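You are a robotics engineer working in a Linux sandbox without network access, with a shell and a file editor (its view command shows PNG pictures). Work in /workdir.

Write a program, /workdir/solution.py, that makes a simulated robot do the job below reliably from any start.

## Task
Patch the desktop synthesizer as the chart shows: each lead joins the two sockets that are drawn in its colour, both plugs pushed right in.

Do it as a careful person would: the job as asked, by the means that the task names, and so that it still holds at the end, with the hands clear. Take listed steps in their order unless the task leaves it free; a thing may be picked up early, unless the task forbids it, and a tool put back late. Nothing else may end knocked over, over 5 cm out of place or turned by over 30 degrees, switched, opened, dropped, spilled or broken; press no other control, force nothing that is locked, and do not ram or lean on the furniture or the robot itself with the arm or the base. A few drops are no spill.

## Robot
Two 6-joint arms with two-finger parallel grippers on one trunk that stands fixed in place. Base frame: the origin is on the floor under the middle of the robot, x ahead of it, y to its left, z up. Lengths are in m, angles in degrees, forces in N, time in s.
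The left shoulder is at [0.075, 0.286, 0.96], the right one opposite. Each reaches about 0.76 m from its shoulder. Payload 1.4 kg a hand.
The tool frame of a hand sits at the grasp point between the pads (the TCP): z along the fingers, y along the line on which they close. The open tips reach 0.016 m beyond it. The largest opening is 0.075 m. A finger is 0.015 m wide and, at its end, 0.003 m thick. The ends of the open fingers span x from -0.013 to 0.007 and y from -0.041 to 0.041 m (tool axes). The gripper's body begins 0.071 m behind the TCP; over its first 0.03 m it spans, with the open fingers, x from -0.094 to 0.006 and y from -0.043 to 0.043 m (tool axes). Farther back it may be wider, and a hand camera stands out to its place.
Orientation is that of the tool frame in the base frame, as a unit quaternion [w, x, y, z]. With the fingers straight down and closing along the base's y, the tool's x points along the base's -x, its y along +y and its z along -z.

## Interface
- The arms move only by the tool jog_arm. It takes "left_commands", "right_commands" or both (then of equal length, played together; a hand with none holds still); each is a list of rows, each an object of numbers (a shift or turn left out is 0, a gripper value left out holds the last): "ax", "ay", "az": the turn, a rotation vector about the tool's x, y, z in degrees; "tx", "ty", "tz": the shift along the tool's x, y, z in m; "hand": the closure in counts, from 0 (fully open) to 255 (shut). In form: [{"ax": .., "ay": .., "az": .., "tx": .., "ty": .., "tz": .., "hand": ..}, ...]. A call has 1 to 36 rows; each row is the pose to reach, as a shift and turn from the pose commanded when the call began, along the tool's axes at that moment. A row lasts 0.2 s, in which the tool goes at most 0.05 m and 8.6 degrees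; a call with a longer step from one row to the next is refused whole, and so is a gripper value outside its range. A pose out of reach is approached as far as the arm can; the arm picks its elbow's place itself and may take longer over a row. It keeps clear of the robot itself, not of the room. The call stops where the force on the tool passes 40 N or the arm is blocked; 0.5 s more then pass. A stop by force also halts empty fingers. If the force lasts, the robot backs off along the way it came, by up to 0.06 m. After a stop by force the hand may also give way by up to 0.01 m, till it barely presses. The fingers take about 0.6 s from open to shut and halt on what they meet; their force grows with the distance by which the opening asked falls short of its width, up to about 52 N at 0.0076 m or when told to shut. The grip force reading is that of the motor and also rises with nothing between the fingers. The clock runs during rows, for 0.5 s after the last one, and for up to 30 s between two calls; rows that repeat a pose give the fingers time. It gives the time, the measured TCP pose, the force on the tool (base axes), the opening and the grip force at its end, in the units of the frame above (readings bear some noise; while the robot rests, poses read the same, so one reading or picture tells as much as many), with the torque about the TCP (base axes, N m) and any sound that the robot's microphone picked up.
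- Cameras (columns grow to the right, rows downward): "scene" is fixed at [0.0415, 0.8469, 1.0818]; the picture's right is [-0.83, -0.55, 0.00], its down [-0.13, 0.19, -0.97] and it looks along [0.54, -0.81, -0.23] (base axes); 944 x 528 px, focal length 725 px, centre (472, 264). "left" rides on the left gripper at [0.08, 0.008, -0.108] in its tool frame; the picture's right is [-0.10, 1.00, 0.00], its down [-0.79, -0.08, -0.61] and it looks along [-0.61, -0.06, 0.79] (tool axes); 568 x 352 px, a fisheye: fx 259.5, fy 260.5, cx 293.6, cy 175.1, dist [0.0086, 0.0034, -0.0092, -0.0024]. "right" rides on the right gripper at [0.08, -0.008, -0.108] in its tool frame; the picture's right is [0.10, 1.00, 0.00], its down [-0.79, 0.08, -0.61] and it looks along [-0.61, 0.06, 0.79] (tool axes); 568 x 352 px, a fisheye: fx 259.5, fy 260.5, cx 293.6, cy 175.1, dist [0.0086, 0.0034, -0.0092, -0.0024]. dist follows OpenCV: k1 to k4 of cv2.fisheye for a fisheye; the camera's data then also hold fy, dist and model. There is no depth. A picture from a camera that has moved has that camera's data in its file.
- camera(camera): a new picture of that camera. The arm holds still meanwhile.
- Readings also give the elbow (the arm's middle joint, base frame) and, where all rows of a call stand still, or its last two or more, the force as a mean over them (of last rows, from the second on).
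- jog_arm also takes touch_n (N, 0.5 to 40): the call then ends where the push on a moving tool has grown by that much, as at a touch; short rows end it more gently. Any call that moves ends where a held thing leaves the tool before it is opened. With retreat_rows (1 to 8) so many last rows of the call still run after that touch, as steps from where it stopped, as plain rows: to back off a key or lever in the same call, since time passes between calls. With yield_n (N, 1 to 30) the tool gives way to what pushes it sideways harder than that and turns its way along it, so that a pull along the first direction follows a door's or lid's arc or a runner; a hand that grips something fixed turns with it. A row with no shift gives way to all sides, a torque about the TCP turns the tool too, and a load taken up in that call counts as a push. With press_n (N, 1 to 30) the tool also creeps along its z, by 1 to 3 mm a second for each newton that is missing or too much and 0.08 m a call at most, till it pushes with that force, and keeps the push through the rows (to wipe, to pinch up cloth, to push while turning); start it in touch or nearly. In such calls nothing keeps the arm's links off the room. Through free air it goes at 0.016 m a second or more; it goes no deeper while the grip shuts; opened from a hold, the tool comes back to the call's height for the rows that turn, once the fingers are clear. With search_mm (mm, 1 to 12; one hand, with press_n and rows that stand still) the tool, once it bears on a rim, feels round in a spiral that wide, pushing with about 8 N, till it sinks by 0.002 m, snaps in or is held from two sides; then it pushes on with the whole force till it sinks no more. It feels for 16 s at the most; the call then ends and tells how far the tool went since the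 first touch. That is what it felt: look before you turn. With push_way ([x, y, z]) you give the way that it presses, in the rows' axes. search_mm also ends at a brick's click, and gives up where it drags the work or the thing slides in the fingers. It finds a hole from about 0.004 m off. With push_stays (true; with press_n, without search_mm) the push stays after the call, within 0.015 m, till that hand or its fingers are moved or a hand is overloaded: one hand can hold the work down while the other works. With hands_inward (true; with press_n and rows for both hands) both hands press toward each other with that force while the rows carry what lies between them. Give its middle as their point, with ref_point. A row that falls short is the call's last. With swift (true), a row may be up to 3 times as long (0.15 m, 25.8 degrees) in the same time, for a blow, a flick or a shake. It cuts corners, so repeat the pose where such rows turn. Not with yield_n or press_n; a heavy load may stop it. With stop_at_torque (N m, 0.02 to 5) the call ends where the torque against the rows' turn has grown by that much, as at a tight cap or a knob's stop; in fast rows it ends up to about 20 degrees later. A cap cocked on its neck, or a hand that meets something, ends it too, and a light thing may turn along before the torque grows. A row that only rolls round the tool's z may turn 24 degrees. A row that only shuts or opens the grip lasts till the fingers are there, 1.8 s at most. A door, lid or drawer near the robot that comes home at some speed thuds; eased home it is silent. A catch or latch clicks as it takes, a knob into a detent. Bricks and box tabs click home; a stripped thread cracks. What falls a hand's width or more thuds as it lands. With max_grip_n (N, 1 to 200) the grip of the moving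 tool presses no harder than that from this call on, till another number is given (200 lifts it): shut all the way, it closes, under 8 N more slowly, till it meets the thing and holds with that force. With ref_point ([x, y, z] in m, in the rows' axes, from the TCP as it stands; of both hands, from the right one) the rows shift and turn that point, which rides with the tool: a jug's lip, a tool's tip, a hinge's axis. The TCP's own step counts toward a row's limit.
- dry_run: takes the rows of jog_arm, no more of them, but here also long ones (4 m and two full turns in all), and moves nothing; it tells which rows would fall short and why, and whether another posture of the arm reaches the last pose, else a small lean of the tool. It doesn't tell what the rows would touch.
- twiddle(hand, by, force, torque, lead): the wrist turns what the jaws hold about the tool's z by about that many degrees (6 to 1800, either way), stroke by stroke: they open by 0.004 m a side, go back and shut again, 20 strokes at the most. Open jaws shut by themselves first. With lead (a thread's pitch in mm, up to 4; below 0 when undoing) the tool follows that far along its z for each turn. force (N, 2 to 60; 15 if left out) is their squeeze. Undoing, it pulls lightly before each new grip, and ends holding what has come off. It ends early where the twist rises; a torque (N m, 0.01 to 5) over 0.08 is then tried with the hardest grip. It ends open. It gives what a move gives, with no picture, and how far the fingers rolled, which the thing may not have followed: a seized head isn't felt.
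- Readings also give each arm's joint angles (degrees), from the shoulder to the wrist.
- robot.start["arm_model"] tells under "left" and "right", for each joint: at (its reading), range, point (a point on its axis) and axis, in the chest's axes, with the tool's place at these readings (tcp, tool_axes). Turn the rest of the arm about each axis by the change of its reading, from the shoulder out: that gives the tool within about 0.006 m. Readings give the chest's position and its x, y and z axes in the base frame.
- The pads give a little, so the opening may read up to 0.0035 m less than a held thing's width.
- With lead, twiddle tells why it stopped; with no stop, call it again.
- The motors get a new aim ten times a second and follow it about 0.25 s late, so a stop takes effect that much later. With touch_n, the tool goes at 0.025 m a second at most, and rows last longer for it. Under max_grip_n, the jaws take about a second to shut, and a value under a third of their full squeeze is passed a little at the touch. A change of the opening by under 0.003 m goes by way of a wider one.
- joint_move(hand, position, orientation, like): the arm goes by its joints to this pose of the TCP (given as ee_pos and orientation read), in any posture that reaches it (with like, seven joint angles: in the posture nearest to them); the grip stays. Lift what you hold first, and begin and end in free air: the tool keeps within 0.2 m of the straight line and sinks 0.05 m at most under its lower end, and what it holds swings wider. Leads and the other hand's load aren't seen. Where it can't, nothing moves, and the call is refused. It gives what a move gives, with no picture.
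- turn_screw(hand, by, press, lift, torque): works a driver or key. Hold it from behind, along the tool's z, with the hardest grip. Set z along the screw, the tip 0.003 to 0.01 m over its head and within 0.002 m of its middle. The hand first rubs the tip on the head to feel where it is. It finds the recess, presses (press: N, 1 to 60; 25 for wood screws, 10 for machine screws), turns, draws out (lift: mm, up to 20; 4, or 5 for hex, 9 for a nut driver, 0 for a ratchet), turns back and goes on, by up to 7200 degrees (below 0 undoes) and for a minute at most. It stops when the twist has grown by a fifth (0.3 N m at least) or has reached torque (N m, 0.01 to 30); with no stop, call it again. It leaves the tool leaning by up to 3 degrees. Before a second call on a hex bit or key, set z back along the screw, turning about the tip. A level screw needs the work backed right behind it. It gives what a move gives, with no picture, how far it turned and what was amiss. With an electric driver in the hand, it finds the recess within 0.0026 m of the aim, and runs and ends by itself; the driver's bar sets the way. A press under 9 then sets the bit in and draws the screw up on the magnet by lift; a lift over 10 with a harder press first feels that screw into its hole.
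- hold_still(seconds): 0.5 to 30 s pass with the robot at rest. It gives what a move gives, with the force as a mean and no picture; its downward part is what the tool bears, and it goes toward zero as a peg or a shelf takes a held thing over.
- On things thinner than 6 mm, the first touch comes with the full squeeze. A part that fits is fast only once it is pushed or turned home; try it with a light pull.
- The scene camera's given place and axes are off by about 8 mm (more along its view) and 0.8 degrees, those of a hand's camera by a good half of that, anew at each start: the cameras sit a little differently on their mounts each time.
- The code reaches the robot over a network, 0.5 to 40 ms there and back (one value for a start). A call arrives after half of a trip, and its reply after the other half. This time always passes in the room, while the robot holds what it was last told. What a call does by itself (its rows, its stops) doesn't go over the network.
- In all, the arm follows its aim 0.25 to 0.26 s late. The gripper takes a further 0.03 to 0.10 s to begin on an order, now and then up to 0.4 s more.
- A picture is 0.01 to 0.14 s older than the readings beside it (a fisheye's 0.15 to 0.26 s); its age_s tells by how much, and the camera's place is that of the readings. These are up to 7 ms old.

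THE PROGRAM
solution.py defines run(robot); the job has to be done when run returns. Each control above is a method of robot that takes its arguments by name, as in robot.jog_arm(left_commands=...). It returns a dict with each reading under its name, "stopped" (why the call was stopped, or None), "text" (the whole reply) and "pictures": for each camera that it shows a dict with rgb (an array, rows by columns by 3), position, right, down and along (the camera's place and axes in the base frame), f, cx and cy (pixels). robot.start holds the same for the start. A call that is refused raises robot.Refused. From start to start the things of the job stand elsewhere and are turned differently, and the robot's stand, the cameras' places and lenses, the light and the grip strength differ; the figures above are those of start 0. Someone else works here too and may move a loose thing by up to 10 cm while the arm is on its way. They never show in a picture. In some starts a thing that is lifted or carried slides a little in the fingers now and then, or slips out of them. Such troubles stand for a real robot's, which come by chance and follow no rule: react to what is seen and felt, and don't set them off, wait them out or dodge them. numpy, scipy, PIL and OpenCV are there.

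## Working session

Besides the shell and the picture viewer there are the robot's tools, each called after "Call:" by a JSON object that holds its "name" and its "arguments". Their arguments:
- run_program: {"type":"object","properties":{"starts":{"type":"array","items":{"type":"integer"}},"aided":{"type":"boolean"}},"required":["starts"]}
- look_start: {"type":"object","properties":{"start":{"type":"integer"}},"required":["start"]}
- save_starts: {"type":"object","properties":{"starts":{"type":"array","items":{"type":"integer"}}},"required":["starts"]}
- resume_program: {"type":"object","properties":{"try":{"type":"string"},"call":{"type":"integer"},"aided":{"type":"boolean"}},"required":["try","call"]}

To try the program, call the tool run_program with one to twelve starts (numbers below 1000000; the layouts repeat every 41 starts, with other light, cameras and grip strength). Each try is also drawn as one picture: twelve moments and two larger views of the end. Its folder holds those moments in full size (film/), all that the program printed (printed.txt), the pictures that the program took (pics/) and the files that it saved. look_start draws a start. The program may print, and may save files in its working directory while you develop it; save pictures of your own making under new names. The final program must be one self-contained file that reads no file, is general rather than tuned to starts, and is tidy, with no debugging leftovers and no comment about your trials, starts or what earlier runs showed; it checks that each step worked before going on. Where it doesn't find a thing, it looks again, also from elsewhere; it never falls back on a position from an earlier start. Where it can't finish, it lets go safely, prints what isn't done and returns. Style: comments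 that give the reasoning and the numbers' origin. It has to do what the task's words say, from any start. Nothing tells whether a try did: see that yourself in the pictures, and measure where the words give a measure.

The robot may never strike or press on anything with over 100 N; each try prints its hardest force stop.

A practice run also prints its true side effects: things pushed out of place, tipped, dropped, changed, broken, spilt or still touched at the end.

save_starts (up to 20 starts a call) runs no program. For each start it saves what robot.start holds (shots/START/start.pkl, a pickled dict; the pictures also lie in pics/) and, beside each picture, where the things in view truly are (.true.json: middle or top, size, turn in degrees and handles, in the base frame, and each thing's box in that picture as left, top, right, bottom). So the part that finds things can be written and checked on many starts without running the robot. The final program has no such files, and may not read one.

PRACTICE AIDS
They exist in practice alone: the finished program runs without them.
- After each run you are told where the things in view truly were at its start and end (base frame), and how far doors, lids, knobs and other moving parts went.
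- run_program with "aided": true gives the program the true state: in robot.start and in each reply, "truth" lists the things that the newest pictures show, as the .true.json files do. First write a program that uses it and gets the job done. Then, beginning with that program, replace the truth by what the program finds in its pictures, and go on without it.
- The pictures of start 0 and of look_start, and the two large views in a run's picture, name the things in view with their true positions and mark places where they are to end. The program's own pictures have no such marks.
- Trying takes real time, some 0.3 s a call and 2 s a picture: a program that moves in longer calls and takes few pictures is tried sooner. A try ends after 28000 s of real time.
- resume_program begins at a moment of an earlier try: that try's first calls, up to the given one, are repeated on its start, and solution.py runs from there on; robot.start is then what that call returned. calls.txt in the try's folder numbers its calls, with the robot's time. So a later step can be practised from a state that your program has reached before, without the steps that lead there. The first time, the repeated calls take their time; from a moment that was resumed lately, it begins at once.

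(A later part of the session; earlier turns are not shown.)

Call:
{"name": "run_program", "arguments": {"starts": [112,113,114,115,116,117,118,119,120,121,122,123]}}

```text
start 112: the program ran to its end; ended at 1042 s after 764 calls; force stops 0; side effects: none; picture: runs/066_start112/film.png
truly, at the start (base frame, m): red patch lead middle [0.532, -0.035, 0.743]; red patch plug middle [0.354, -0.037, 0.745], turned -84.0 degrees; red patch plug middle [0.71, -0.032, 0.745], turned 95.0 degrees; blue patch lead middle [0.545, -0.085, 0.743]; blue patch plug middle [0.367, -0.085, 0.745], turned -85.0 degrees; blue patch plug middle [0.723, -0.085, 0.745], turned 94.0 degrees; green patch lead middle [0.545, -0.11, 0.743]; green patch plug middle [0.367, -0.11, 0.745], turned -84.0 degrees; green patch plug middle [0.723, -0.11, 0.745], turned 94.0 degrees; yellow patch lead middle [0.545, -0.135, 0.743]; yellow patch plug middle [0.367, -0.135, 0.745], turned -84.0 degrees; yellow patch plug middle [0.723, -0.135, 0.745], turned 95.0 degrees; purple patch lead middle [0.545, -0.16, 0.743]; purple patch plug middle [0.367, -0.16, 0.745], turned -84.0 degrees; purple patch plug middle [0.723, -0.16, 0.745], turned 95.0 degrees; desktop synthesizer middle [0.522, 0.39, 0.767], turned -72.0 degrees
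truly, at the end (base frame, m): red patch lead middle [0.511, 0.438, 0.815]; red patch plug middle [0.5, 0.481, 0.794], turned 22.0 degrees; red patch plug middle [0.459, 0.428, 0.794], turned 109.0 degrees; blue patch lead middle [0.572, 0.307, 0.818]; blue patch plug middle [0.558, 0.305, 0.794], turned 18.0 degrees; blue patch plug middle [0.493, 0.323, 0.794], turned 104.0 degrees; green patch lead middle [0.538, 0.371, 0.843]; green patch plug middle [0.535, 0.376, 0.794], turned 15.0 degrees; green patch plug middle [0.47, 0.393, 0.794], turned 147.0 degrees; yellow patch lead middle [0.572, 0.333, 0.842]; yellow patch plug middle [0.505, 0.288, 0.794], turned 17.0 degrees; yellow patch plug middle [0.547, 0.34, 0.794], turned 105.0 degrees; purple patch lead middle [0.514, 0.517, 0.829]; purple patch plug middle [0.489, 0.516, 0.794], turned -72.0 degrees; purple patch plug middle [0.435, 0.499, 0.794], turned -20.0 degrees; desktop synthesizer middle [0.522, 0.391, 0.767], turned -72.0 degrees
Done: all five leads are patched as the chart shows.

start 113: the program ran to its end; ended at 1273 s after 872 calls; force stops 0; side effects: none; picture: runs/066_start113/film.png
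truly, at the start (base frame, m): red patch lead middle [0.512, -0.139, 0.743]; red patch plug middle [0.335, -0.157, 0.745], turned -79.0 degrees; red patch plug middle [0.69, -0.12, 0.745], turned 100.0 degrees; blue patch lead middle [0.534, -0.089, 0.743]; blue patch plug middle [0.357, -0.102, 0.745], turned -81.0 degrees; blue patch plug middle [0.712, -0.076, 0.745], turned 98.0 degrees; green patch lead middle [0.518, -0.204, 0.743]; green patch plug middle [0.34, -0.207, 0.745], turned -85.0 degrees; green patch plug middle [0.696, -0.201, 0.745], turned 94.0 degrees; yellow patch lead middle [0.545, -0.235, 0.743]; yellow patch plug middle [0.367, -0.235, 0.745], turned -84.0 degrees; yellow patch plug middle [0.723, -0.235, 0.745], turned 95.0 degrees; purple patch lead middle [0.545, -0.26, 0.743]; purple patch plug middle [0.367, -0.26, 0.745], turned -84.0 degrees; purple patch plug middle [0.723, -0.26, 0.745], turned 95.0 degrees; desktop synthesizer middle [0.543, 0.318, 0.767], turned -79.0 degrees
truly, at the end (base frame, m): red patch lead middle [0.546, 0.358, 0.815]; red patch plug middle [0.534, 0.411, 0.794], turned -67.0 degrees; red patch plug middle [0.485, 0.364, 0.794], turned 105.0 degrees; blue patch lead middle [0.579, 0.25, 0.819]; blue patch plug middle [0.568, 0.229, 0.794], turned 13.0 degrees; blue patch plug middle [0.506, 0.255, 0.794], turned 99.0 degrees; green patch lead middle [0.56, 0.291, 0.819]; green patch plug middle [0.554, 0.302, 0.794], turned -79.0 degrees; green patch plug middle [0.492, 0.328, 0.794], turned 135.0 degrees; yellow patch lead middle [0.552, 0.272, 0.831]; yellow patch plug middle [0.512, 0.219, 0.794], turned -77.0 degrees; yellow patch plug middle [0.561, 0.265, 0.794], turned 139.0 degrees; purple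 patch lead middle [0.53, 0.411, 0.822]; purple patch plug middle [0.527, 0.447, 0.794], turned -73.0 degrees; purple patch plug middle [0.472, 0.437, 0.794], turned 151.0 degrees; desktop synthesizer middle [0.543, 0.319, 0.767], turned -79.0 degrees
Done: all five leads are patched as the chart shows.

start 114: the program ran to its end; ended at 1060 s after 781 calls; force stops 0; side effects: none; picture: runs/066_start114/film.png
truly, at the start (base frame, m): red patch lead middle [0.475, -0.06, 0.743]; red patch plug middle [0.297, -0.069, 0.745], turned -82.0 degrees; red patch plug middle [0.652, -0.05, 0.745], turned 97.0 degrees; blue patch lead middle [0.48, -0.13, 0.743]; blue patch plug middle [0.302, -0.133, 0.745], turned -85.0 degrees; blue patch plug middle [0.658, -0.127, 0.745], turned 95.0 degrees; green patch lead middle [0.495, -0.16, 0.743]; green patch plug middle [0.317, -0.16, 0.745], turned -84.0 degrees; green patch plug middle [0.673, -0.16, 0.745], turned 94.0 degrees; yellow patch lead middle [0.495, -0.185, 0.743]; yellow patch plug middle [0.317, -0.185, 0.745], turned -84.0 degrees; yellow patch plug middle [0.673, -0.185, 0.745], turned 95.0 degrees; purple patch lead middle [0.495, -0.21, 0.743]; purple patch plug middle [0.317, -0.21, 0.745], turned -84.0 degrees; purple patch plug middle [0.673, -0.21, 0.745], turned 95.0 degrees; desktop synthesizer middle [0.479, 0.289, 0.767], turned -93.0 degrees
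truly, at the end (base frame, m): red patch lead middle [0.5, 0.384, 0.814]; red patch plug middle [0.491, 0.381, 0.794], turned -1.0 degrees; red patch plug middle [0.434, 0.347, 0.794], turned -129.0 degrees; blue patch lead middle [0.498, 0.194, 0.819]; blue patch plug middle [0.483, 0.197, 0.794], turned -2.0 degrees; blue patch plug middle [0.429, 0.236, 0.794], turned 84.0 degrees; green patch lead middle [0.493, 0.268, 0.84]; green patch plug middle [0.486, 0.271, 0.794], turned -4.0 degrees; green patch plug middle [0.432, 0.31, 0.794], turned 83.0 degrees; yellow patch lead middle [0.495, 0.199, 0.822]; yellow patch plug middle [0.427, 0.199, 0.794], turned -2.0 degrees; yellow patch plug middle [0.485, 0.234, 0.794], turned 86.0 degrees; purple patch lead middle [0.499, 0.393, 0.824]; purple patch plug middle [0.493, 0.418, 0.794], turned -1.0 degrees; purple patch plug middle [0.437, 0.421, 0.794], turned 90.0 degrees; desktop synthesizer middle [0.479, 0.289, 0.767], turned -93.0 degrees
Done: all five leads are patched as the chart shows.

start 115: the program ran to its end; ended at 1112 s after 788 calls; force stops 0; side effects: none; picture: runs/066_start115/film.png
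truly, at the start (base frame, m): red patch lead middle [0.537, -0.126, 0.743]; red patch plug middle [0.359, -0.136, 0.745], turned -82.0 degrees; red patch plug middle [0.715, -0.116, 0.745], turned 97.0 degrees; blue patch lead middle [0.512, -0.16, 0.743]; blue patch plug middle [0.334, -0.168, 0.745], turned -83.0 degrees; blue patch plug middle [0.69, -0.151, 0.745], turned 97.0 degrees; green patch lead middle [0.534, -0.254, 0.743]; green patch plug middle [0.356, -0.254, 0.745], turned -86.0 degrees; green patch plug middle [0.712, -0.254, 0.745], turned 93.0 degrees; yellow patch lead middle [0.545, -0.285, 0.743]; yellow patch plug middle [0.367, -0.285, 0.745], turned -84.0 degrees; yellow patch plug middle [0.723, -0.285, 0.745], turned 95.0 degrees; purple patch lead middle [0.545, -0.31, 0.743]; purple patch plug middle [0.367, -0.31, 0.745], turned -84.0 degrees; purple patch plug middle [0.723, -0.31, 0.745], turned 95.0 degrees; desktop synthesizer middle [0.513, 0.209, 0.767], turned -78.0 degrees
truly, at the end (base frame, m): red patch lead middle [0.505, 0.257, 0.815]; red patch plug middle [0.502, 0.302, 0.794], turned 15.0 degrees; red patch plug middle [0.454, 0.254, 0.794], turned 103.0 degrees; blue patch lead middle [0.55, 0.113, 0.815]; blue patch plug middle [0.539, 0.121, 0.794], turned 11.0 degrees; blue patch plug middle [0.476, 0.146, 0.794], turned 99.0 degrees; green patch lead middle [0.528, 0.189, 0.823]; green patch plug middle [0.524, 0.193, 0.794], turned 11.0 degrees; green patch plug middle [0.461, 0.218, 0.794], turned 140.0 degrees; yellow patch lead middle [0.556, 0.128, 0.83]; yellow patch plug middle [0.484, 0.109, 0.794], turned 12.0 degrees; yellow patch plug middle [0.531, 0.157, 0.794], turned 101.0 degrees; purple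 patch lead middle [0.52, 0.34, 0.827]; purple patch plug middle [0.495, 0.338, 0.794], turned -36.0 degrees; purple patch plug middle [0.44, 0.327, 0.794], turned -71.0 degrees; desktop synthesizer middle [0.512, 0.21, 0.767], turned -79.0 degrees
Done: all five leads are patched as the chart shows.

start 116: the program ran to its end; ended at 1244 s after 897 calls; force stops 0; side effects: none; picture: runs/066_start116/film.png
truly, at the start (base frame, m): red patch lead middle [0.531, -0.059, 0.743]; red patch plug middle [0.354, -0.076, 0.745], turned -80.0 degrees; red patch plug middle [0.708, -0.041, 0.745], turned 100.0 degrees; blue patch lead middle [0.514, -0.123, 0.743]; blue patch plug middle [0.336, -0.115, 0.745], turned -88.0 degrees; blue patch plug middle [0.692, -0.13, 0.745], turned 92.0 degrees; green patch lead middle [0.545, -0.16, 0.743]; green patch plug middle [0.367, -0.16, 0.745], turned -84.0 degrees; green patch plug middle [0.723, -0.16, 0.745], turned 94.0 degrees; yellow patch lead middle [0.545, -0.185, 0.743]; yellow patch plug middle [0.367, -0.185, 0.745], turned -84.0 degrees; yellow patch plug middle [0.723, -0.185, 0.745], turned 95.0 degrees; purple patch lead middle [0.545, -0.21, 0.743]; purple patch plug middle [0.367, -0.21, 0.745], turned -84.0 degrees; purple patch plug middle [0.723, -0.21, 0.745], turned 95.0 degrees; desktop synthesizer middle [0.532, 0.292, 0.767], turned -114.0 degrees
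truly, at the end (base frame, m): red patch lead middle [0.584, 0.367, 0.821]; red patch plug middle [0.577, 0.373, 0.794], turned -25.0 degrees; red patch plug middle [0.51, 0.362, 0.794], turned -150.0 degrees; blue patch lead middle [0.508, 0.189, 0.813]; blue patch plug middle [0.501, 0.204, 0.794], turned -25.0 degrees; blue patch plug middle [0.465, 0.261, 0.794], turned 61.0 degrees; green patch lead middle [0.531, 0.265, 0.861]; green patch plug middle [0.532, 0.272, 0.794], turned -116.0 degrees; green patch plug middle [0.495, 0.328, 0.794], turned 105.0 degrees; yellow patch lead middle [0.493, 0.219, 0.832]; yellow patch plug middle [0.45, 0.227, 0.794], turned -25.0 degrees; yellow patch plug middle [0.516, 0.238, 0.794], turned -160.0 degrees; purple patch lead middle [0.577, 0.414, 0.825]; purple patch plug middle [0.592, 0.407, 0.794], turned -24.0 degrees; purple patch plug middle [0.54, 0.43, 0.794], turned 160.0 degrees; desktop synthesizer middle [0.532, 0.292, 0.767], turned -114.0 degrees
Done: all five leads are patched as the chart shows.

start 117: the program ran to its end; ended at 1101 s after 798 calls; force stops 0; side effects: none; picture: runs/066_start117/film.png
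truly, at the start (base frame, m): red patch lead middle [0.431, -0.048, 0.743]; red patch plug middle [0.26, -0.1, 0.745], turned -68.0 degrees; red patch plug middle [0.601, 0.005, 0.745], turned 111.0 degrees; blue patch lead middle [0.445, -0.185, 0.743]; blue patch plug middle [0.267, -0.185, 0.745], turned -85.0 degrees; blue patch plug middle [0.623, -0.185, 0.745], turned 94.0 degrees; green patch lead middle [0.445, -0.21, 0.743]; green patch plug middle [0.267, -0.21, 0.745], turned -84.0 degrees; green patch plug middle [0.623, -0.21, 0.745], turned 94.0 degrees; yellow patch lead middle [0.445, -0.235, 0.743]; yellow patch plug middle [0.267, -0.235, 0.745], turned -84.0 degrees; yellow patch plug middle [0.623, -0.235, 0.745], turned 95.0 degrees; purple patch lead middle [0.445, -0.26, 0.743]; purple patch plug middle [0.267, -0.26, 0.745], turned -84.0 degrees; purple patch plug middle [0.623, -0.26, 0.745], turned 95.0 degrees; desktop synthesizer middle [0.474, 0.317, 0.767], turned -95.0 degrees
truly, at the end (base frame, m): red patch lead middle [0.506, 0.403, 0.82]; red patch plug middle [0.489, 0.409, 0.794], turned -6.0 degrees; red patch plug middle [0.43, 0.377, 0.794], turned -83.0 degrees; blue patch lead middle [0.486, 0.213, 0.815]; blue patch plug middle [0.474, 0.225, 0.794], turned -5.0 degrees; blue patch plug middle [0.421, 0.266, 0.794], turned 35.0 degrees; green patch lead middle [0.487, 0.297, 0.839]; green patch plug middle [0.48, 0.299, 0.794], turned -54.0 degrees; green patch plug middle [0.427, 0.34, 0.794], turned 122.0 degrees; yellow patch lead middle [0.481, 0.221, 0.818]; yellow patch plug middle [0.418, 0.229, 0.794], turned -4.0 degrees; yellow patch plug middle [0.477, 0.262, 0.794], turned 82.0 degrees; purple patch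 lead middle [0.482, 0.432, 0.824]; purple patch plug middle [0.492, 0.446, 0.794], turned -44.0 degrees; purple patch plug middle [0.436, 0.451, 0.794], turned 134.0 degrees; desktop synthesizer middle [0.474, 0.317, 0.767], turned -95.0 degrees
Done: all five leads are patched as the chart shows.

start 118: the program ran to its end; ended at 1160 s after 884 calls; force stops 0; side effects: none; picture: runs/066_start118/film.png
truly, at the start (base frame, m): red patch lead middle [0.439, -0.101, 0.743]; red patch plug middle [0.261, -0.097, 0.745], turned -87.0 degrees; red patch plug middle [0.617, -0.105, 0.745], turned 93.0 degrees; blue patch lead middle [0.445, -0.135, 0.743]; blue patch plug middle [0.267, -0.135, 0.745], turned -85.0 degrees; blue patch plug middle [0.623, -0.135, 0.745], turned 94.0 degrees; green patch lead middle [0.445, -0.16, 0.743]; green patch plug middle [0.267, -0.16, 0.745], turned -84.0 degrees; green patch plug middle [0.623, -0.16, 0.745], turned 94.0 degrees; yellow patch lead middle [0.445, -0.185, 0.743]; yellow patch plug middle [0.267, -0.185, 0.745], turned -84.0 degrees; yellow patch plug middle [0.623, -0.185, 0.745], turned 95.0 degrees; purple patch lead middle [0.432, -0.215, 0.743]; purple patch plug middle [0.254, -0.213, 0.745], turned -86.0 degrees; purple patch plug middle [0.61, -0.217, 0.745], turned 94.0 degrees; desktop synthesizer middle [0.435, 0.336, 0.767], turned -94.0 degrees
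truly, at the end (base frame, m): red patch lead middle [0.471, 0.41, 0.835]; red patch plug middle [0.449, 0.428, 0.794], turned -92.0 degrees; red patch plug middle [0.39, 0.394, 0.794], turned -55.0 degrees; blue patch lead middle [0.449, 0.233, 0.819]; blue patch plug middle [0.437, 0.243, 0.794], turned -4.0 degrees; blue patch plug middle [0.383, 0.284, 0.794], turned -6.0 degrees; green patch lead middle [0.441, 0.317, 0.824]; green patch plug middle [0.442, 0.317, 0.794], turned -50.0 degrees; green patch plug middle [0.388, 0.358, 0.794], turned -167.0 degrees; yellow patch lead middle [0.456, 0.266, 0.841]; yellow patch plug middle [0.381, 0.247, 0.794], turned -22.0 degrees; yellow patch plug middle [0.439, 0.28, 0.794], turned 40.0 degrees; purple patch lead middle [0.427, 0.421, 0.83]; purple patch plug middle [0.45, 0.465, 0.794], turned -97.0 degrees; purple patch plug middle [0.395, 0.468, 0.794], turned 88.0 degrees; desktop synthesizer middle [0.435, 0.336, 0.767], turned -94.0 degrees
Done: all five leads are patched as the chart shows.

start 119: the program ran to its end; ended at 1248 s after 902 calls; force stops 0; side effects: none; picture: runs/066_start119/film.png
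truly, at the start (base frame, m): red patch lead middle [0.461, -0.05, 0.743]; red patch plug middle [0.29, -0.099, 0.745], turned -69.0 degrees; red patch plug middle [0.632, -0.001, 0.745], turned 110.0 degrees; blue patch lead middle [0.483, -0.175, 0.743]; blue patch plug middle [0.305, -0.174, 0.745], turned -86.0 degrees; blue patch plug middle [0.661, -0.176, 0.745], turned 94.0 degrees; green patch lead middle [0.481, -0.207, 0.743]; green patch plug middle [0.303, -0.207, 0.745], turned -85.0 degrees; green patch plug middle [0.659, -0.206, 0.745], turned 93.0 degrees; yellow patch lead middle [0.495, -0.235, 0.743]; yellow patch plug middle [0.317, -0.235, 0.745], turned -84.0 degrees; yellow patch plug middle [0.673, -0.235, 0.745], turned 95.0 degrees; purple patch lead middle [0.495, -0.26, 0.743]; purple patch plug middle [0.317, -0.26, 0.745], turned -84.0 degrees; purple patch plug middle [0.673, -0.26, 0.745], turned 95.0 degrees; desktop synthesizer middle [0.517, 0.284, 0.767], turned -82.0 degrees
truly, at the end (base frame, m): red patch lead middle [0.525, 0.378, 0.82]; red patch plug middle [0.513, 0.377, 0.794], turned 8.0 degrees; red patch plug middle [0.462, 0.332, 0.794], turned -115.0 degrees; blue patch lead middle [0.548, 0.185, 0.816]; blue patch plug middle [0.538, 0.193, 0.794], turned 7.0 degrees; blue patch plug middle [0.477, 0.222, 0.794], turned 95.0 degrees; green patch lead middle [0.483, 0.273, 0.808]; green patch plug middle [0.527, 0.267, 0.794], turned 46.0 degrees; green patch plug middle [0.467, 0.296, 0.794], turned -128.0 degrees; yellow patch lead middle [0.542, 0.24, 0.836]; yellow patch plug middle [0.482, 0.186, 0.794], turned -80.0 degrees; yellow patch plug middle [0.533, 0.23, 0.794], turned 97.0 degrees; purple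 patch lead middle [0.529, 0.42, 0.819]; purple patch plug middle [0.508, 0.413, 0.794], turned 7.0 degrees; purple patch plug middle [0.452, 0.406, 0.794], turned -119.0 degrees; desktop synthesizer middle [0.517, 0.284, 0.767], turned -82.0 degrees
Done: all five leads are patched as the chart shows.

start 120: the program ran to its end; ended at 1188 s after 836 calls; force stops 0; side effects: none; picture: runs/066_start120/film.png
truly, at the start (base frame, m): red patch lead middle [0.493, -0.165, 0.743]; red patch plug middle [0.315, -0.183, 0.745], turned -80.0 degrees; red patch plug middle [0.67, -0.147, 0.745], turned 100.0 degrees; blue patch lead middle [0.495, -0.235, 0.743]; blue patch plug middle [0.317, -0.235, 0.745], turned -85.0 degrees; blue patch plug middle [0.673, -0.235, 0.745], turned 94.0 degrees; green patch lead middle [0.495, -0.26, 0.743]; green patch plug middle [0.317, -0.26, 0.745], turned -84.0 degrees; green patch plug middle [0.673, -0.26, 0.745], turned 94.0 degrees; yellow patch lead middle [0.495, -0.285, 0.743]; yellow patch plug middle [0.317, -0.285, 0.745], turned -84.0 degrees; yellow patch plug middle [0.673, -0.285, 0.745], turned 95.0 degrees; purple patch lead middle [0.495, -0.31, 0.743]; purple patch plug middle [0.317, -0.31, 0.745], turned -84.0 degrees; purple patch plug middle [0.673, -0.31, 0.745], turned 95.0 degrees; desktop synthesizer middle [0.506, 0.267, 0.767], turned -72.0 degrees
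truly, at the end (base frame, m): red patch lead middle [0.492, 0.314, 0.814]; red patch plug middle [0.485, 0.359, 0.794], turned 23.0 degrees; red patch plug middle [0.443, 0.307, 0.794], turned 108.0 degrees; blue patch lead middle [0.547, 0.167, 0.815]; blue patch plug middle [0.54, 0.182, 0.794], turned -26.0 degrees; blue patch plug middle [0.475, 0.201, 0.794], turned 105.0 degrees; green patch lead middle [0.522, 0.247, 0.839]; green patch plug middle [0.518, 0.253, 0.794], turned 17.0 degrees; green patch plug middle [0.454, 0.271, 0.794], turned 100.0 degrees; yellow patch lead middle [0.548, 0.183, 0.821]; yellow patch plug middle [0.487, 0.165, 0.794], turned 18.0 degrees; yellow patch plug middle [0.529, 0.217, 0.794], turned 105.0 degrees; purple patch lead middle [0.498, 0.398, 0.823]; purple patch plug middle [0.474, 0.394, 0.794], turned -73.0 degrees; purple patch plug middle [0.421, 0.377, 0.794], turned -20.0 degrees; desktop synthesizer middle [0.505, 0.268, 0.767], turned -73.0 degrees
Done: all five leads are patched as the chart shows.

start 121: the program ran to its end; ended at 1074 s after 798 calls; force stops 0; side effects: none; picture: runs/066_start121/film.png
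truly, at the start (base frame, m): red patch lead middle [0.485, -0.109, 0.743]; red patch plug middle [0.307, -0.108, 0.745], turned -85.0 degrees; red patch plug middle [0.663, -0.109, 0.745], turned 94.0 degrees; blue patch lead middle [0.495, -0.185, 0.743]; blue patch plug middle [0.317, -0.185, 0.745], turned -85.0 degrees; blue patch plug middle [0.673, -0.185, 0.745], turned 94.0 degrees; green patch lead middle [0.495, -0.21, 0.743]; green patch plug middle [0.317, -0.21, 0.745], turned -84.0 degrees; green patch plug middle [0.673, -0.21, 0.745], turned 94.0 degrees; yellow patch lead middle [0.495, -0.235, 0.743]; yellow patch plug middle [0.317, -0.235, 0.745], turned -84.0 degrees; yellow patch plug middle [0.673, -0.235, 0.745], turned 95.0 degrees; purple patch lead middle [0.495, -0.26, 0.743]; purple patch plug middle [0.317, -0.26, 0.745], turned -84.0 degrees; purple patch plug middle [0.673, -0.26, 0.745], turned 95.0 degrees; desktop synthesizer middle [0.461, 0.304, 0.767], turned -79.0 degrees
truly, at the end (base frame, m): red patch lead middle [0.455, 0.358, 0.813]; red patch plug middle [0.451, 0.396, 0.794], turned 15.0 degrees; red patch plug middle [0.403, 0.35, 0.794], turned -174.0 degrees; blue patch lead middle [0.461, 0.257, 0.81]; blue patch plug middle [0.485, 0.215, 0.794], turned 10.0 degrees; blue patch plug middle [0.423, 0.241, 0.794], turned -171.0 degrees; green patch lead middle [0.484, 0.277, 0.824]; green patch plug middle [0.472, 0.287, 0.794], turned -76.0 degrees; green patch plug middle [0.41, 0.313, 0.794], turned 95.0 degrees; yellow patch lead middle [0.498, 0.248, 0.831]; yellow patch plug middle [0.43, 0.204, 0.794], turned 11.0 degrees; yellow patch plug middle [0.479, 0.251, 0.794], turned 97.0 degrees; purple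 patch lead middle [0.466, 0.447, 0.825]; purple patch plug middle [0.445, 0.433, 0.794], turned 11.0 degrees; purple patch plug middle [0.389, 0.423, 0.794], turned -72.0 degrees; desktop synthesizer middle [0.46, 0.304, 0.767], turned -79.0 degrees
Done: all five leads are patched as the chart shows.

start 122: the program ran to its end; ended at 1125 s after 811 calls; force stops 0; side effects: none; picture: runs/066_start122/film.png
truly, at the start (base frame, m): red patch lead middle [0.515, -0.118, 0.743]; red patch plug middle [0.337, -0.117, 0.745], turned -86.0 degrees; red patch plug middle [0.693, -0.119, 0.745], turned 94.0 degrees; blue patch lead middle [0.535, -0.188, 0.743]; blue patch plug middle [0.357, -0.178, 0.745], turned -89.0 degrees; blue patch plug middle [0.712, -0.198, 0.745], turned 91.0 degrees; green patch lead middle [0.545, -0.26, 0.743]; green patch plug middle [0.367, -0.26, 0.745], turned -84.0 degrees; green patch plug middle [0.723, -0.26, 0.745], turned 94.0 degrees; yellow patch lead middle [0.545, -0.285, 0.743]; yellow patch plug middle [0.367, -0.285, 0.745], turned -84.0 degrees; yellow patch plug middle [0.723, -0.285, 0.745], turned 95.0 degrees; purple patch lead middle [0.545, -0.31, 0.743]; purple patch plug middle [0.367, -0.31, 0.745], turned -84.0 degrees; purple patch plug middle [0.723, -0.31, 0.745], turned 95.0 degrees; desktop synthesizer middle [0.511, 0.2, 0.767], turned -74.0 degrees
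truly, at the end (base frame, m): red patch lead middle [0.501, 0.292, 0.82]; red patch plug middle [0.494, 0.292, 0.794], turned 14.0 degrees; red patch plug middle [0.449, 0.241, 0.794], turned -116.0 degrees; blue patch lead middle [0.554, 0.109, 0.82]; blue patch plug middle [0.543, 0.113, 0.794], turned 15.0 degrees; blue patch plug middle [0.479, 0.134, 0.794], turned 103.0 degrees; green patch lead middle [0.526, 0.178, 0.834]; green patch plug middle [0.523, 0.185, 0.794], turned 15.0 degrees; green patch plug middle [0.459, 0.205, 0.794], turned 101.0 degrees; yellow patch lead middle [0.561, 0.129, 0.838]; yellow patch plug middle [0.489, 0.098, 0.794], turned -73.0 degrees; yellow patch plug middle [0.533, 0.149, 0.794], turned 105.0 degrees; purple patch lead middle [0.504, 0.341, 0.823]; purple patch plug middle [0.484, 0.327, 0.794], turned 14.0 degrees; purple patch plug middle [0.43, 0.312, 0.794], turned -68.0 degrees; desktop synthesizer middle [0.511, 0.2, 0.767], turned -75.0 degrees
Done: all five leads are patched as the chart shows.

start 123: the program ran to its end; ended at 1346 s after 970 calls; force stops 0; side effects: none; picture: runs/066_start123/film.png
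truly, at the start (base frame, m): red patch lead middle [0.496, -0.104, 0.743]; red patch plug middle [0.345, -0.013, 0.745], turned -125.0 degrees; red patch plug middle [0.665, -0.151, 0.745], turned 89.0 degrees; blue patch lead middle [0.485, -0.085, 0.745]; blue patch plug middle [0.321, -0.154, 0.745], turned 115.0 degrees; blue patch plug middle [0.655, -0.034, 0.745], turned 106.0 degrees; green patch lead middle [0.49, -0.198, 0.743]; green patch plug middle [0.312, -0.195, 0.745], turned -86.0 degrees; green patch plug middle [0.668, -0.2, 0.745], turned 92.0 degrees; yellow patch lead middle [0.495, -0.235, 0.743]; yellow patch plug middle [0.317, -0.235, 0.745], turned -84.0 degrees; yellow patch plug middle [0.673, -0.235, 0.745], turned 95.0 degrees; purple patch lead middle [0.495, -0.26, 0.743]; purple patch plug middle [0.317, -0.26, 0.745], turned -84.0 degrees; purple patch plug middle [0.673, -0.26, 0.745], turned 95.0 degrees; desktop synthesizer middle [0.49, 0.303, 0.767], turned -86.0 degrees
truly, at the end (base frame, m): red patch lead middle [0.469, 0.38, 0.814]; red patch plug middle [0.491, 0.396, 0.794], turned 0.0 degrees; red patch plug middle [0.438, 0.355, 0.794], turned -174.0 degrees; blue patch lead middle [0.524, 0.244, 0.819]; blue patch plug middle [0.505, 0.212, 0.794], turned 139.0 degrees; blue patch plug middle [0.446, 0.244, 0.794], turned -43.0 degrees; green patch lead middle [0.471, 0.287, 0.819]; green patch plug middle [0.5, 0.285, 0.794], turned 92.0 degrees; green patch plug middle [0.441, 0.318, 0.794], turned -134.0 degrees; yellow patch lead middle [0.523, 0.241, 0.835]; yellow patch plug middle [0.449, 0.208, 0.794], turned 5.0 degrees; yellow patch plug middle [0.502, 0.249, 0.794], turned 92.0 degrees; purple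 patch lead middle [0.503, 0.461, 0.827]; purple patch plug middle [0.489, 0.433, 0.794], turned 91.0 degrees; purple patch plug middle [0.433, 0.429, 0.794], turned -123.0 degrees; desktop synthesizer middle [0.49, 0.303, 0.767], turned -86.0 degrees
Done: all five leads are patched as the chart shows.
```

```bash
cd /workdir && ls runs/066_start123 && head -5 runs/066_start123/calls.txt | cut -c1-200; for d in runs/066_start*; do echo "$d: left-tool $(grep -c 'left the tool' $d/calls.txt) thud $(grep -c thud $d/calls.txt) pop $(grep -c 'pop' $d/calls.txt) snap $(grep -c snap $d/calls.txt) stopped $(grep -ci stopped $d/calls.txt)"; done; grep -n "^SOCKETS" -B2 -A3 src/*.py
```

```text
calls.txt
film
film.png
pics
printed.txt
solution.py
1 2.9 s jog_arm
2 5.6 s jog_arm
3 5.6 s camera
4 9.0 s jog_arm
5 9.0 s camera
runs/066_start112: left-tool 0 thud 0 pop 0 snap 0 stopped 0
runs/066_start113: left-tool 0 thud 0 pop 0 snap 0 stopped 0
runs/066_start114: left-tool 0 thud 0 pop 0 snap 0 stopped 0
runs/066_start115: left-tool 0 thud 0 pop 0 snap 0 stopped 0
runs/066_start116: left-tool 0 thud 0 pop 0 snap 0 stopped 0
runs/066_start117: left-tool 0 thud 0 pop 0 snap 0 stopped 0
runs/066_start118: left-tool 0 thud 0 pop 0 snap 0 stopped 0
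runs/066_start119: left-tool 0 thud 0 pop 0 snap 0 stopped 0
runs/066_start120: left-tool 0 thud 0 pop 0 snap 0 stopped 0
runs/066_start121: left-tool 0 thud 0 pop 0 snap 0 stopped 0
runs/066_start122: left-tool 0 thud 0 pop 0 snap 0 stopped 0
runs/066_start123: left-tool 0 thud 0 pop 0 snap 0 stopped 0
src/b_panel.py-9-FACE_X = 0.159                       # where the cream face meets the cheeks
src/b_panel.py-10-BAND_X, BAND_Y = 0.1532, (-0.0178, 0.0347)    # the dark stripe behind the outputs
src/b_panel.py:11:SOCKETS = np.array([[(i - 3.5) * 0.037, y, 0.0005] for y in (0.007, -0.049) for i in range(8)])
src/b_panel.py-12-
src/b_panel.py-13-
src/b_panel.py-14-def panel_edges():
```

View /workdir/runs/066_start123/film.png

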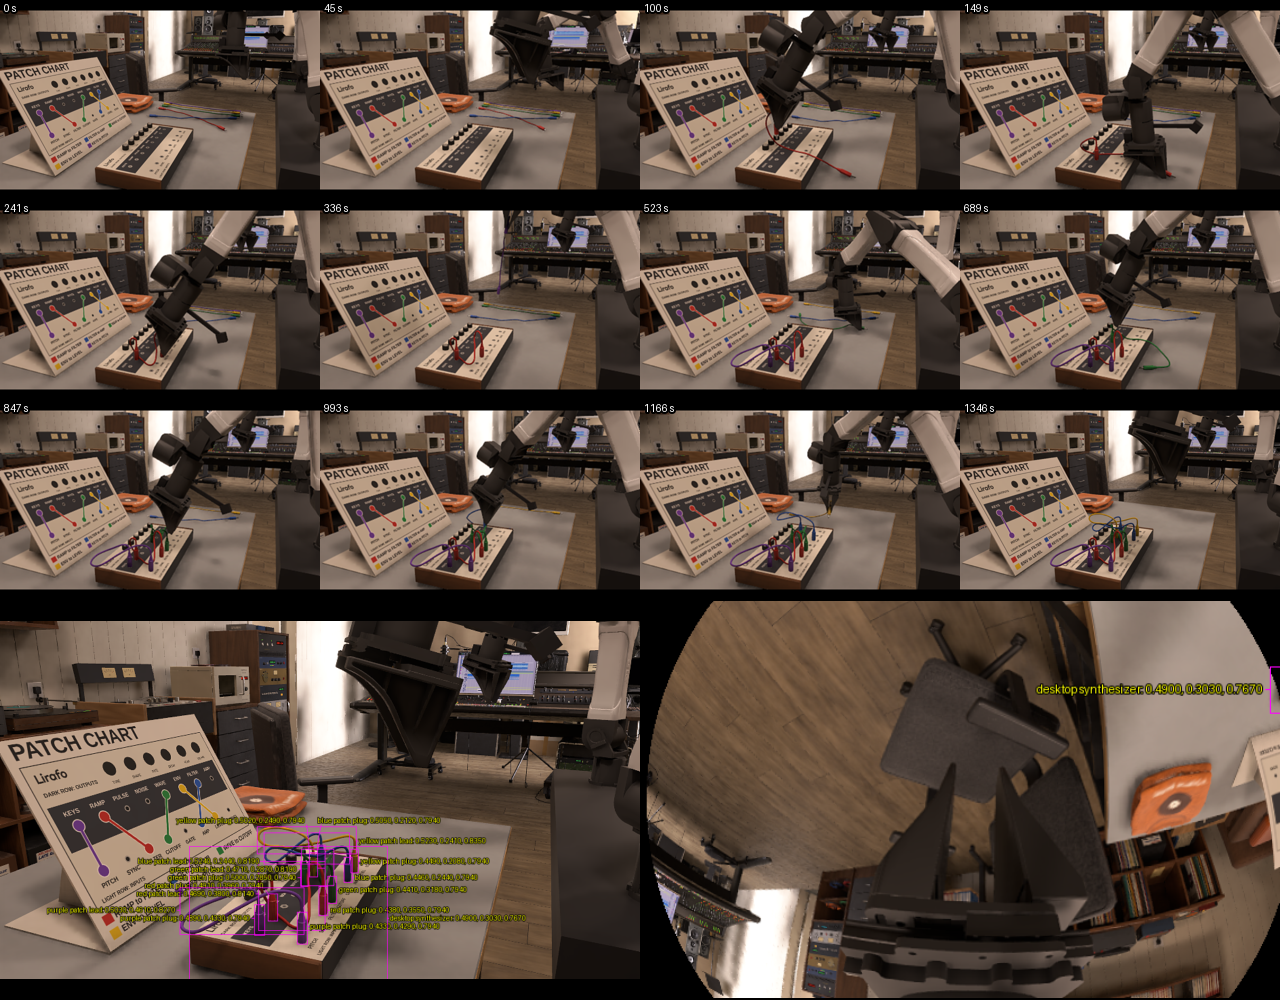

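```bash
cd /workdir && cat > tmp/chk.py <<'EOF'
import numpy as np
S=np.array([[(i-3.5)*.037,y] for y in (.007,-.049) for i in range(8)])
want={'red':{1,10},'blue':{6,13},'green':{4,11},'yellow':{5,14},'purple':{0,8}}
def check(D):
    for n,(v) in D.items():
        *pl,cx,cy,yaw=v; a=np.radians(yaw); R=np.array([[np.cos(a),-np.sin(a)],[np.sin(a),np.cos(a)]])
        P=(np.array(pl).reshape(10,2)-[cx,cy])/1e3@R
        d=np.linalg.norm(P[:,None]-S,axis=-1); k=d.argmin(1)
        print(n,all(set(k[2*i:2*i+2])==w for i,w in enumerate(want.values())),'worst mm %.1f'%(1e3*d.min(1).max()))
if __name__=='__main__': check({
112:[500,481,459,428,558,305,493,323,535,376,470,393,505,288,547,340,489,516,435,499,522,391,-72],
113:[534,411,485,364,568,229,506,255,554,302,492,328,512,219,561,265,527,447,472,437,543,319,-79],
114:[491,381,434,347,483,197,429,236,486,271,432,310,427,199,485,234,493,418,437,421,479,289,-93],
115:[502,302,454,254,539,121,476,146,524,193,461,218,484,109,531,157,495,338,440,327,512,210,-79],
116:[577,373,510,362,501,204,465,261,532,272,495,328,450,227,516,238,592,407,540,430,532,292,-114],
117:[489,409,430,377,474,225,421,266,480,299,427,340,418,229,477,262,492,446,436,451,474,317,-95],
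118:[449,428,390,394,437,243,383,284,442,317,388,358,381,247,439,280,450,465,395,468,435,336,-94],
119:[513,377,462,332,538,193,477,222,527,267,467,296,482,186,533,230,508,413,452,406,517,284,-82],
120:[485,359,443,307,540,182,475,201,518,253,454,271,487,165,529,217,474,394,421,377,505,268,-73],
121:[451,396,403,350,485,215,423,241,472,287,410,313,430,204,479,251,445,433,389,423,460,304,-79],
122:[494,292,449,241,543,113,479,134,523,185,459,205,489,98,533,149,484,327,430,312,511,200,-75],
123:[491,396,438,355,505,212,446,244,500,285,441,318,449,208,502,249,489,433,433,429,490,303,-86]})
EOF
python3 tmp/chk.py; cat src/a_geo.py src/b_panel.py
```

```text
112 True worst mm 1.3
113 True worst mm 1.9
114 True worst mm 2.1
115 True worst mm 2.6
116 True worst mm 1.2
117 True worst mm 1.3
118 True worst mm 1.5
119 True worst mm 2.1
120 True worst mm 1.8
121 True worst mm 2.9
122 True worst mm 1.4
123 True worst mm 1.8
"""Patches the desktop synthesizer as its chart shows.

The fixed camera finds the panel and reads the chart. The hand cameras calibrate the arms on the
panel and guide every grip. Each plug is picked up where it lies, tipped upright between the
fingers, felt into its socket and pushed until it snaps in. Then the gap under its rim is measured,
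and once more when all are in. A step that fails raises Trouble, and the lead is looked for anew.

Lengths are in m, forces in N and angles in radians; a factor DEG marks those given in degrees."""

import contextlib
import itertools
import re

import cv2
import numpy as np

# ---------------------------------------------------------------- geometry

UP = np.array([0.0, 0.0, 1.0])
DEG = np.pi / 180


def unit(v):
    return v / (np.linalg.norm(v, axis=-1, keepdims=True) + 1e-12)


def turn(w):
    """Rotation matrix of a rotation vector (rad)."""
    return cv2.Rodrigues(np.asarray(w, float))[0]


def turn_of(R):
    """Rotation vector (rad) of a rotation matrix."""
    v = np.array([R[2, 1] - R[1, 2], R[0, 2] - R[2, 0], R[1, 0] - R[0, 1]]) / 2
    s, c = np.linalg.norm(v), (np.trace(R) - 1) / 2
    if s < 1e-6 and c < 0:
        return cv2.Rodrigues(R)[0].ravel()
    return v * (np.arctan2(s, c) / s if s > 1e-12 else 1)


def frame(columns):
    """The rotation nearest to three rounded axes."""
    u, _, v = np.linalg.svd(np.array(columns, float).T)
    return u @ v


def quat_frame(q):
    q = unit(np.array(q, float))
    return turn(unit(q[1:]) * 2 * np.arctan2(np.linalg.norm(q[1:]), q[0]))


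def heading(a):
    return np.array([np.cos(a), np.sin(a), 0.0])


def azimuth(v):
    return np.arctan2(v[1], v[0])


def wrap(a):
    return (a + np.pi) % (2 * np.pi) - np.pi


def flat(v):
    return v * np.array([1.0, 1.0, 0.0])


def meet_level(points, eye, z):
    """Where the lines from these points to the eye cross height z."""
    return points + (eye - points) * (z - points[..., 2:]) / (eye - points)[..., 2:]


def hand_frame(side, lean=0.0):
    """Fingers down, the camera toward azimuth `side`. With lean > 0 the fingers point away
    from the camera's side, which lowers the camera."""
    x = heading(side)
    return np.array([x, np.cross(-UP, x), -UP]).T @ turn([0, -lean, 0])


def sample(image, uv, fill=np.nan):
    """Image values at sub-pixel places (..., 2); `fill` outside the picture."""
    places = np.clip(uv, -99, 9999).astype(np.float32).reshape(-1, uv.shape[-2], 2)
    parts = [cv2.remap(image, places[i:i + 30000], None, cv2.INTER_LINEAR, borderValue=(fill,) * 4)
             for i in range(0, len(places), 30000)]
    return np.concatenate(parts).reshape(uv.shape[:-1] + image.shape[2:])


def peaks(rows):
    """Sub-sample place of each row's maximum, and its value."""
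    rows = np.nan_to_num(rows, nan=-9.0)
    i, r = np.clip(rows.argmax(1), 1, rows.shape[1] - 2), np.arange(len(rows))
    a, b, c = rows[r, i - 1], rows[r, i], rows[r, i + 1]
    return i + np.clip(0.5 * (a - c) / np.minimum(a - 2 * b + c, -1e-6), -1, 1), b


def robust_fit(residuals, x, prior_info, scales):
    """Gauss-Newton with a prior at x = 0; residuals beyond the (shrinking) scale lose their
    weight. Returns x and its information matrix."""
    for scale in scales:
        r = residuals(x)
        J = np.stack([(residuals(x + 1e-5 * e) - r) / 1e-5 for e in np.eye(len(x))], 1)
        w = 1 / (scale * (1 + (r / scale) ** 2)) ** 2
        info = J.T @ (J * w[:, None]) + prior_info
        x = x - np.linalg.solve(info, J.T @ (w * r) + prior_info @ x)
    return x, info


class View:
    """A picture with its lens and its camera's pose (axes R as columns, place C)."""

    def __init__(self, picture):
        self.rgb = np.asarray(picture["rgb"])
        self.f = np.array([picture["f"], picture.get("fy", picture["f"])])
        self.c = np.array([picture["cx"], picture["cy"]])
        self.dist = picture["dist"] if picture.get("model") == "fisheye" else None
        self.R = frame([picture["right"], picture["down"], picture["along"]])
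        self.C = np.array(picture["position"], float)
        # The offset of 12 keeps the grain of black parts from looking like contrast.
        self.grey = cv2.cvtColor(self.rgb, cv2.COLOR_RGB2GRAY).astype(np.float32) + 12
        self.log = np.log(self.grey)
        self.white = None                     # the camera's colour for grey
        self.hand = self.opening = None       # of the gripper that carries the camera
        self.on_panel = None                  # whether it agrees with the panel's place, if it can tell

    def _bend(self, angle):
        k, t = self.dist, np.minimum(angle * angle, 1.8)
        return 1 + t * (k[0] + t * (k[1] + t * (k[2] + t * k[3])))

    def pixel(self, points, R=None, C=None):
        X = (points - (self.C if C is None else C)) @ (self.R if R is None else R)
        if self.dist is None:
            return self.c + self.f * X[..., :2] / np.maximum(X[..., 2:], 1e-3)
        r = np.hypot(X[..., 0], X[..., 1]) + 1e-12
        angle = np.arctan2(r, X[..., 2])
        return self.c + self.f * X[..., :2] * (angle * self._bend(angle) / r)[..., None]

    def ray(self, uv):
        m = (np.asarray(uv, float) - self.c) / self.f
        if self.dist is None:
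            return unit(np.concatenate([m, np.ones_like(m[..., :1])], -1)) @ self.R.T
        angle = bent = np.linalg.norm(m, axis=-1, keepdims=True)
        for _ in range(4):
            angle = bent / self._bend(angle)
        return np.concatenate([unit(m) * np.sin(angle), np.cos(angle)], -1) @ self.R.T

    def shows(self, points):
        """Which points lie within the picture and not behind the camera's own gripper. The
        fingers' faces toward it lie at x = 0.007 and widen by 0.7 mm for each mm from the tip."""
        uv = np.abs(self.pixel(points) - self.c)
        inside = (uv < self.c - 7).all(-1)
        if self.hand is None:
            return inside
        p, R = self.hand
        eye, far = (self.C - p) @ R, (points - p) @ R
        share = (eye[0] - 0.007) / np.maximum(eye[0] - far[..., 0], 1e-6)
        _, y, z = np.moveaxis(eye + share[..., None] * (far - eye), -1, 0)
        beside = np.abs(y) - self.opening / 2
        finger = (z < 0.02) & (beside > -0.004) & (beside < 0.02 - 0.7 * z)
        return inside & (np.linalg.norm(uv, axis=-1) < 265) & ~((share < 1) & (finger | (z < -0.04)))

    def on_level(self, uv, z):
        d = self.ray(uv)
        return self.C + d * ((z - self.C[2]) / np.minimum(d[..., 2:], -1e-3))


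def ground_grid(centre, reach, cell):
    """Points of a level square round `centre`; columns run along x, rows along y."""
    steps = np.arange(-round(reach / cell), round(reach / cell) + 1) * cell
    x, y = np.meshgrid(steps, steps)
    return centre + np.stack([x, y, 0 * x], -1)


# ---------------------------------------------------------------- the synthesizer's panel
# Panel frame: origin in the middle of its face, x to the player's right, y to the back.
# The figures are the instrument's own, measured on rectified pictures of it.

CASE = np.array([0.168, 0.085])      # half length and half depth, wooden cheeks included
CASE_HEIGHT = 0.040
FACE_X = 0.159                       # where the cream face meets the cheeks
BAND_X, BAND_Y = 0.1532, (-0.0178, 0.0347)    # the dark stripe behind the outputs
SOCKETS = np.array([[(i - 3.5) * 0.037, y, 0.0005] for y in (0.007, -0.049) for i in range(8)])


def panel_edges():
    """Points on the panel's printed edges, each with its normal toward the bright side."""
    lines = [((-0.145, BAND_Y[0]), (0.145, BAND_Y[0]), (0, -1), 30),
             ((-0.145, BAND_Y[1]), (0.145, BAND_Y[1]), (0, 1), 30),
             ((-0.150, -CASE[1]), (0.150, -CASE[1]), (0, 1), 20)]
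    for s in (-1, 1):
        lines += [((s * BAND_X, -0.012), (s * BAND_X, 0.030), (s, 0), 6),
                  ((s * FACE_X, -0.078), (s * FACE_X, 0.075), (-s, 0), 12)]
    points = np.vstack([np.linspace((*a, 0), (*b, 0), n) for a, b, _, n in lines])
    normals = np.vstack([np.tile((*normal, 0.0), (n, 1)) for _, _, normal, n in lines])
    return points, normals


EDGE_POINTS, EDGE_NORMALS = panel_edges()


class Panel:
    """Where the synthesizer stands."""

    def __init__(self, centre, yaw):
        self.centre, self.yaw, self.R = np.array(centre, float), yaw, turn(UP * yaw)
        self.table = self.centre[2] - CASE_HEIGHT

    def world(self, local):
        return self.centre + np.asarray(local) @ self.R.T

    def local(self, world):
        return (world - self.centre) @ self.R

    def gap(self, world):
        """Level distance of points from the case; negative above it."""
        d = np.abs(self.local(world)[..., :2]) - CASE
        return np.linalg.norm(np.maximum(d, 0), axis=-1) + np.minimum(d.max(-1), 0)

    def hides(self, points, eye, margin=0.0):
        """Whether the case stands between points on the table and an eye above them."""
        return self.gap(meet_level(points, eye, self.centre[2])) < margin


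def search_panel(view, near, reach, yaws, count):
    """Coarse search: the view, laid flat at the panel's height, is correlated with the
    pattern of cream face, dark stripe and dark surround. Returns the best few places."""
    cell, size = 0.004, 0.2
    grid = ground_grid(near, reach + size, cell)
    seen = sample(cv2.GaussianBlur(view.log, (0, 0), 1.2), view.pixel(grid))
    seen = np.where(np.isnan(seen), np.nanmedian(view.log), seen).astype(np.float32)
    scores = []
    for yaw in yaws:
        x, y, _ = np.moveaxis(ground_grid(np.zeros(3), size, cell) @ turn(UP * yaw), -1, 0)
        face = (abs(x) < FACE_X) & (abs(y) < CASE[1])
        band = (abs(x) < BAND_X) & (y > BAND_Y[0]) & (y < BAND_Y[1])
        knobs = (x > -0.065) & (x < 0.14) & (y > 0.055)
        used = (abs(x) < CASE[0] + 0.002) & (y < CASE[1]) & (y > -CASE[1] - 0.008) & ~knobs
        score = cv2.matchTemplate(seen, (face & ~band).astype(np.float32), cv2.TM_CCOEFF_NORMED,
                                  mask=used.astype(np.float32))
        scores.append(np.where(np.abs(np.nan_to_num(score, nan=9)) <= 1, score, -1))
    scores, half, found = np.array(scores), round(size / cell), []
    for _ in range(count):
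        i, r, c = np.unravel_index(scores.argmax(), scores.shape)
        found.append(Panel(grid[r + half, c + half], yaws[i]))
        scores[:, max(r - 8, 0):r + 9, max(c - 8, 0):c + 9] = -1
    return found


def find_edges(view, pixel, reach, visible):
    """The strongest dark-to-bright step within `reach` px of each visible edge point."""
    at = pixel(EDGE_POINTS)
    along = unit(pixel(EDGE_POINTS + np.cross(EDGE_NORMALS, UP) * 1e-3) - at)
    normal = along[:, ::-1] * [1, -1]
    normal *= np.sign(((pixel(EDGE_POINTS + EDGE_NORMALS * 1e-3) - at) * normal).sum(1))[:, None]
    steps = np.arange(-reach - 3, reach + 3.1, 0.5)
    strips = (at[:, None, None] + normal[:, None, None] * steps[:, None]
              + along[:, None, None] * np.arange(-2, 3)[:, None, None])
    profile = sample(view.grey, strips).mean(1)
    steps = steps[3:-3]
    place, _ = peaks((profile[:, 6:] - profile[:, :-6]) * (1 - 0.3 * (steps / (reach + 3)) ** 2))
    ratio = (profile[:, 6:] / profile[:, :-6])[np.arange(len(at)), np.round(place).astype(int)]
    found = np.flatnonzero((np.nan_to_num(ratio) > 1.35) & visible)
    return found, (at + normal * (steps[0] + place / 2)[:, None])[found], normal[found]


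def find_holes(view, pixel, reach):
    """Open sockets: a 4 mm spot that is darker than its nut nearly all the way round."""
    ring = np.array([heading(a) for a in np.arange(12) * np.pi / 6])
    steps = np.arange(-reach, reach + 0.1, 0.5)
    shifts = np.stack(np.meshgrid(steps, steps), -1)[:, :, None]
    found, places = [], []
    for k, hole in enumerate(SOCKETS):
        inner = sample(view.log, shifts + pixel(hole + np.vstack([ring[::2] * 0.0012, 0 * UP]))).mean(-1)
        outer = sample(view.log, shifts + pixel(hole + ring * 0.0035))
        score = np.nan_to_num(outer.mean(-1) - inner)
        at = np.unravel_index(score.argmax(), score.shape)
        inside = 0 < min(at) and max(at) < len(steps) - 1
        if inside and score[at] > 0.15 and np.sort(outer[at])[1] - inner[at] > 0.08:
            found.append(k)
            place = peaks(np.array([score[at[0]], score[:, at[1]]]))[0]
            places.append(pixel(hole) + place / 2 - reach)
    return np.array(found, int), np.reshape(places, (-1, 2))


def track_panel(view, panel, prior_cov, reaches, x=np.zeros(6)):
    """Fits the camera's pose to the panel's edges and holes, from the correction x on (turn
    about the camera, shift; world axes). Returns the correction, its information, and the share
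    of the visible panel that agrees with it; None for that share if too little is visible."""
    def projection(x):
        R, C = turn(x[:3]) @ view.R, view.C + x[3:]
        return lambda local: view.pixel(panel.world(local), R, C)

    def residuals(x):
        pixel = projection(x)
        return np.r_[((pixel(EDGE_POINTS[edges]) - edge_at) * normals).sum(1),
                     (pixel(SOCKETS[holes]) - hole_at).ravel()]

    prior_info = np.linalg.inv(prior_cov)
    visible = view.shows(view.C + (panel.world(EDGE_POINTS) - view.C - x[3:]) @ turn(x[:3]))
    if visible.sum() < 18:
        return x, prior_info, None
    holes, hole_at = np.zeros(0, int), np.zeros((0, 2))
    for reach in reaches:
        edges, edge_at, normals = find_edges(view, projection(x), reach, visible)
        if reach <= 5:
            holes, hole_at = find_holes(view, projection(x), reach)
        x, info = robust_fit(residuals, x, prior_info, [max(0.6, reach / k) for k in (1.5, 2.5, 4, 6)])
    fits = np.abs(residuals(x)) < 0.8
    edges, holes = edges[fits[:len(edges)]], fits[len(edges):].reshape(-1, 2).all(1).sum()
    # The long edges also fit a panel that is shifted along them, so the ends count apart. A few
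    # points alone tell nothing against it, since a cable may hide them.
    groups = [EDGE_NORMALS[:, axis] != 0 for axis in (0, 1)]
    counts = [(g[edges].sum() + holes, (g & visible).sum()) for g in groups]
    return x, info, min(max((agree + 1) / (shown + 2), 0.5 * (shown < 5)) for agree, shown in counts)


def find_panel(view, near, reach, yaws, heights=(0.0,)):
    """The panel as this view alone places it, within `reach` of `near`; or None."""
    prior, best = np.diag([2 * DEG] * 2 + [3 * DEG] + [0.015] * 3) ** 2, (0.7, None)
    for height in heights:
        for panel in search_panel(view, near + UP * height, reach, yaws, 1 + int(reach / 0.07)):
            x, _, share = track_panel(view, panel, prior, (18, 9, 4, 2.5))
            if share is not None and share > best[0]:
                best = (share, Panel(view.C + (panel.centre - view.C - x[3:]) @ turn(x[:3]), panel.yaw - x[2]))
    return best[1]
```

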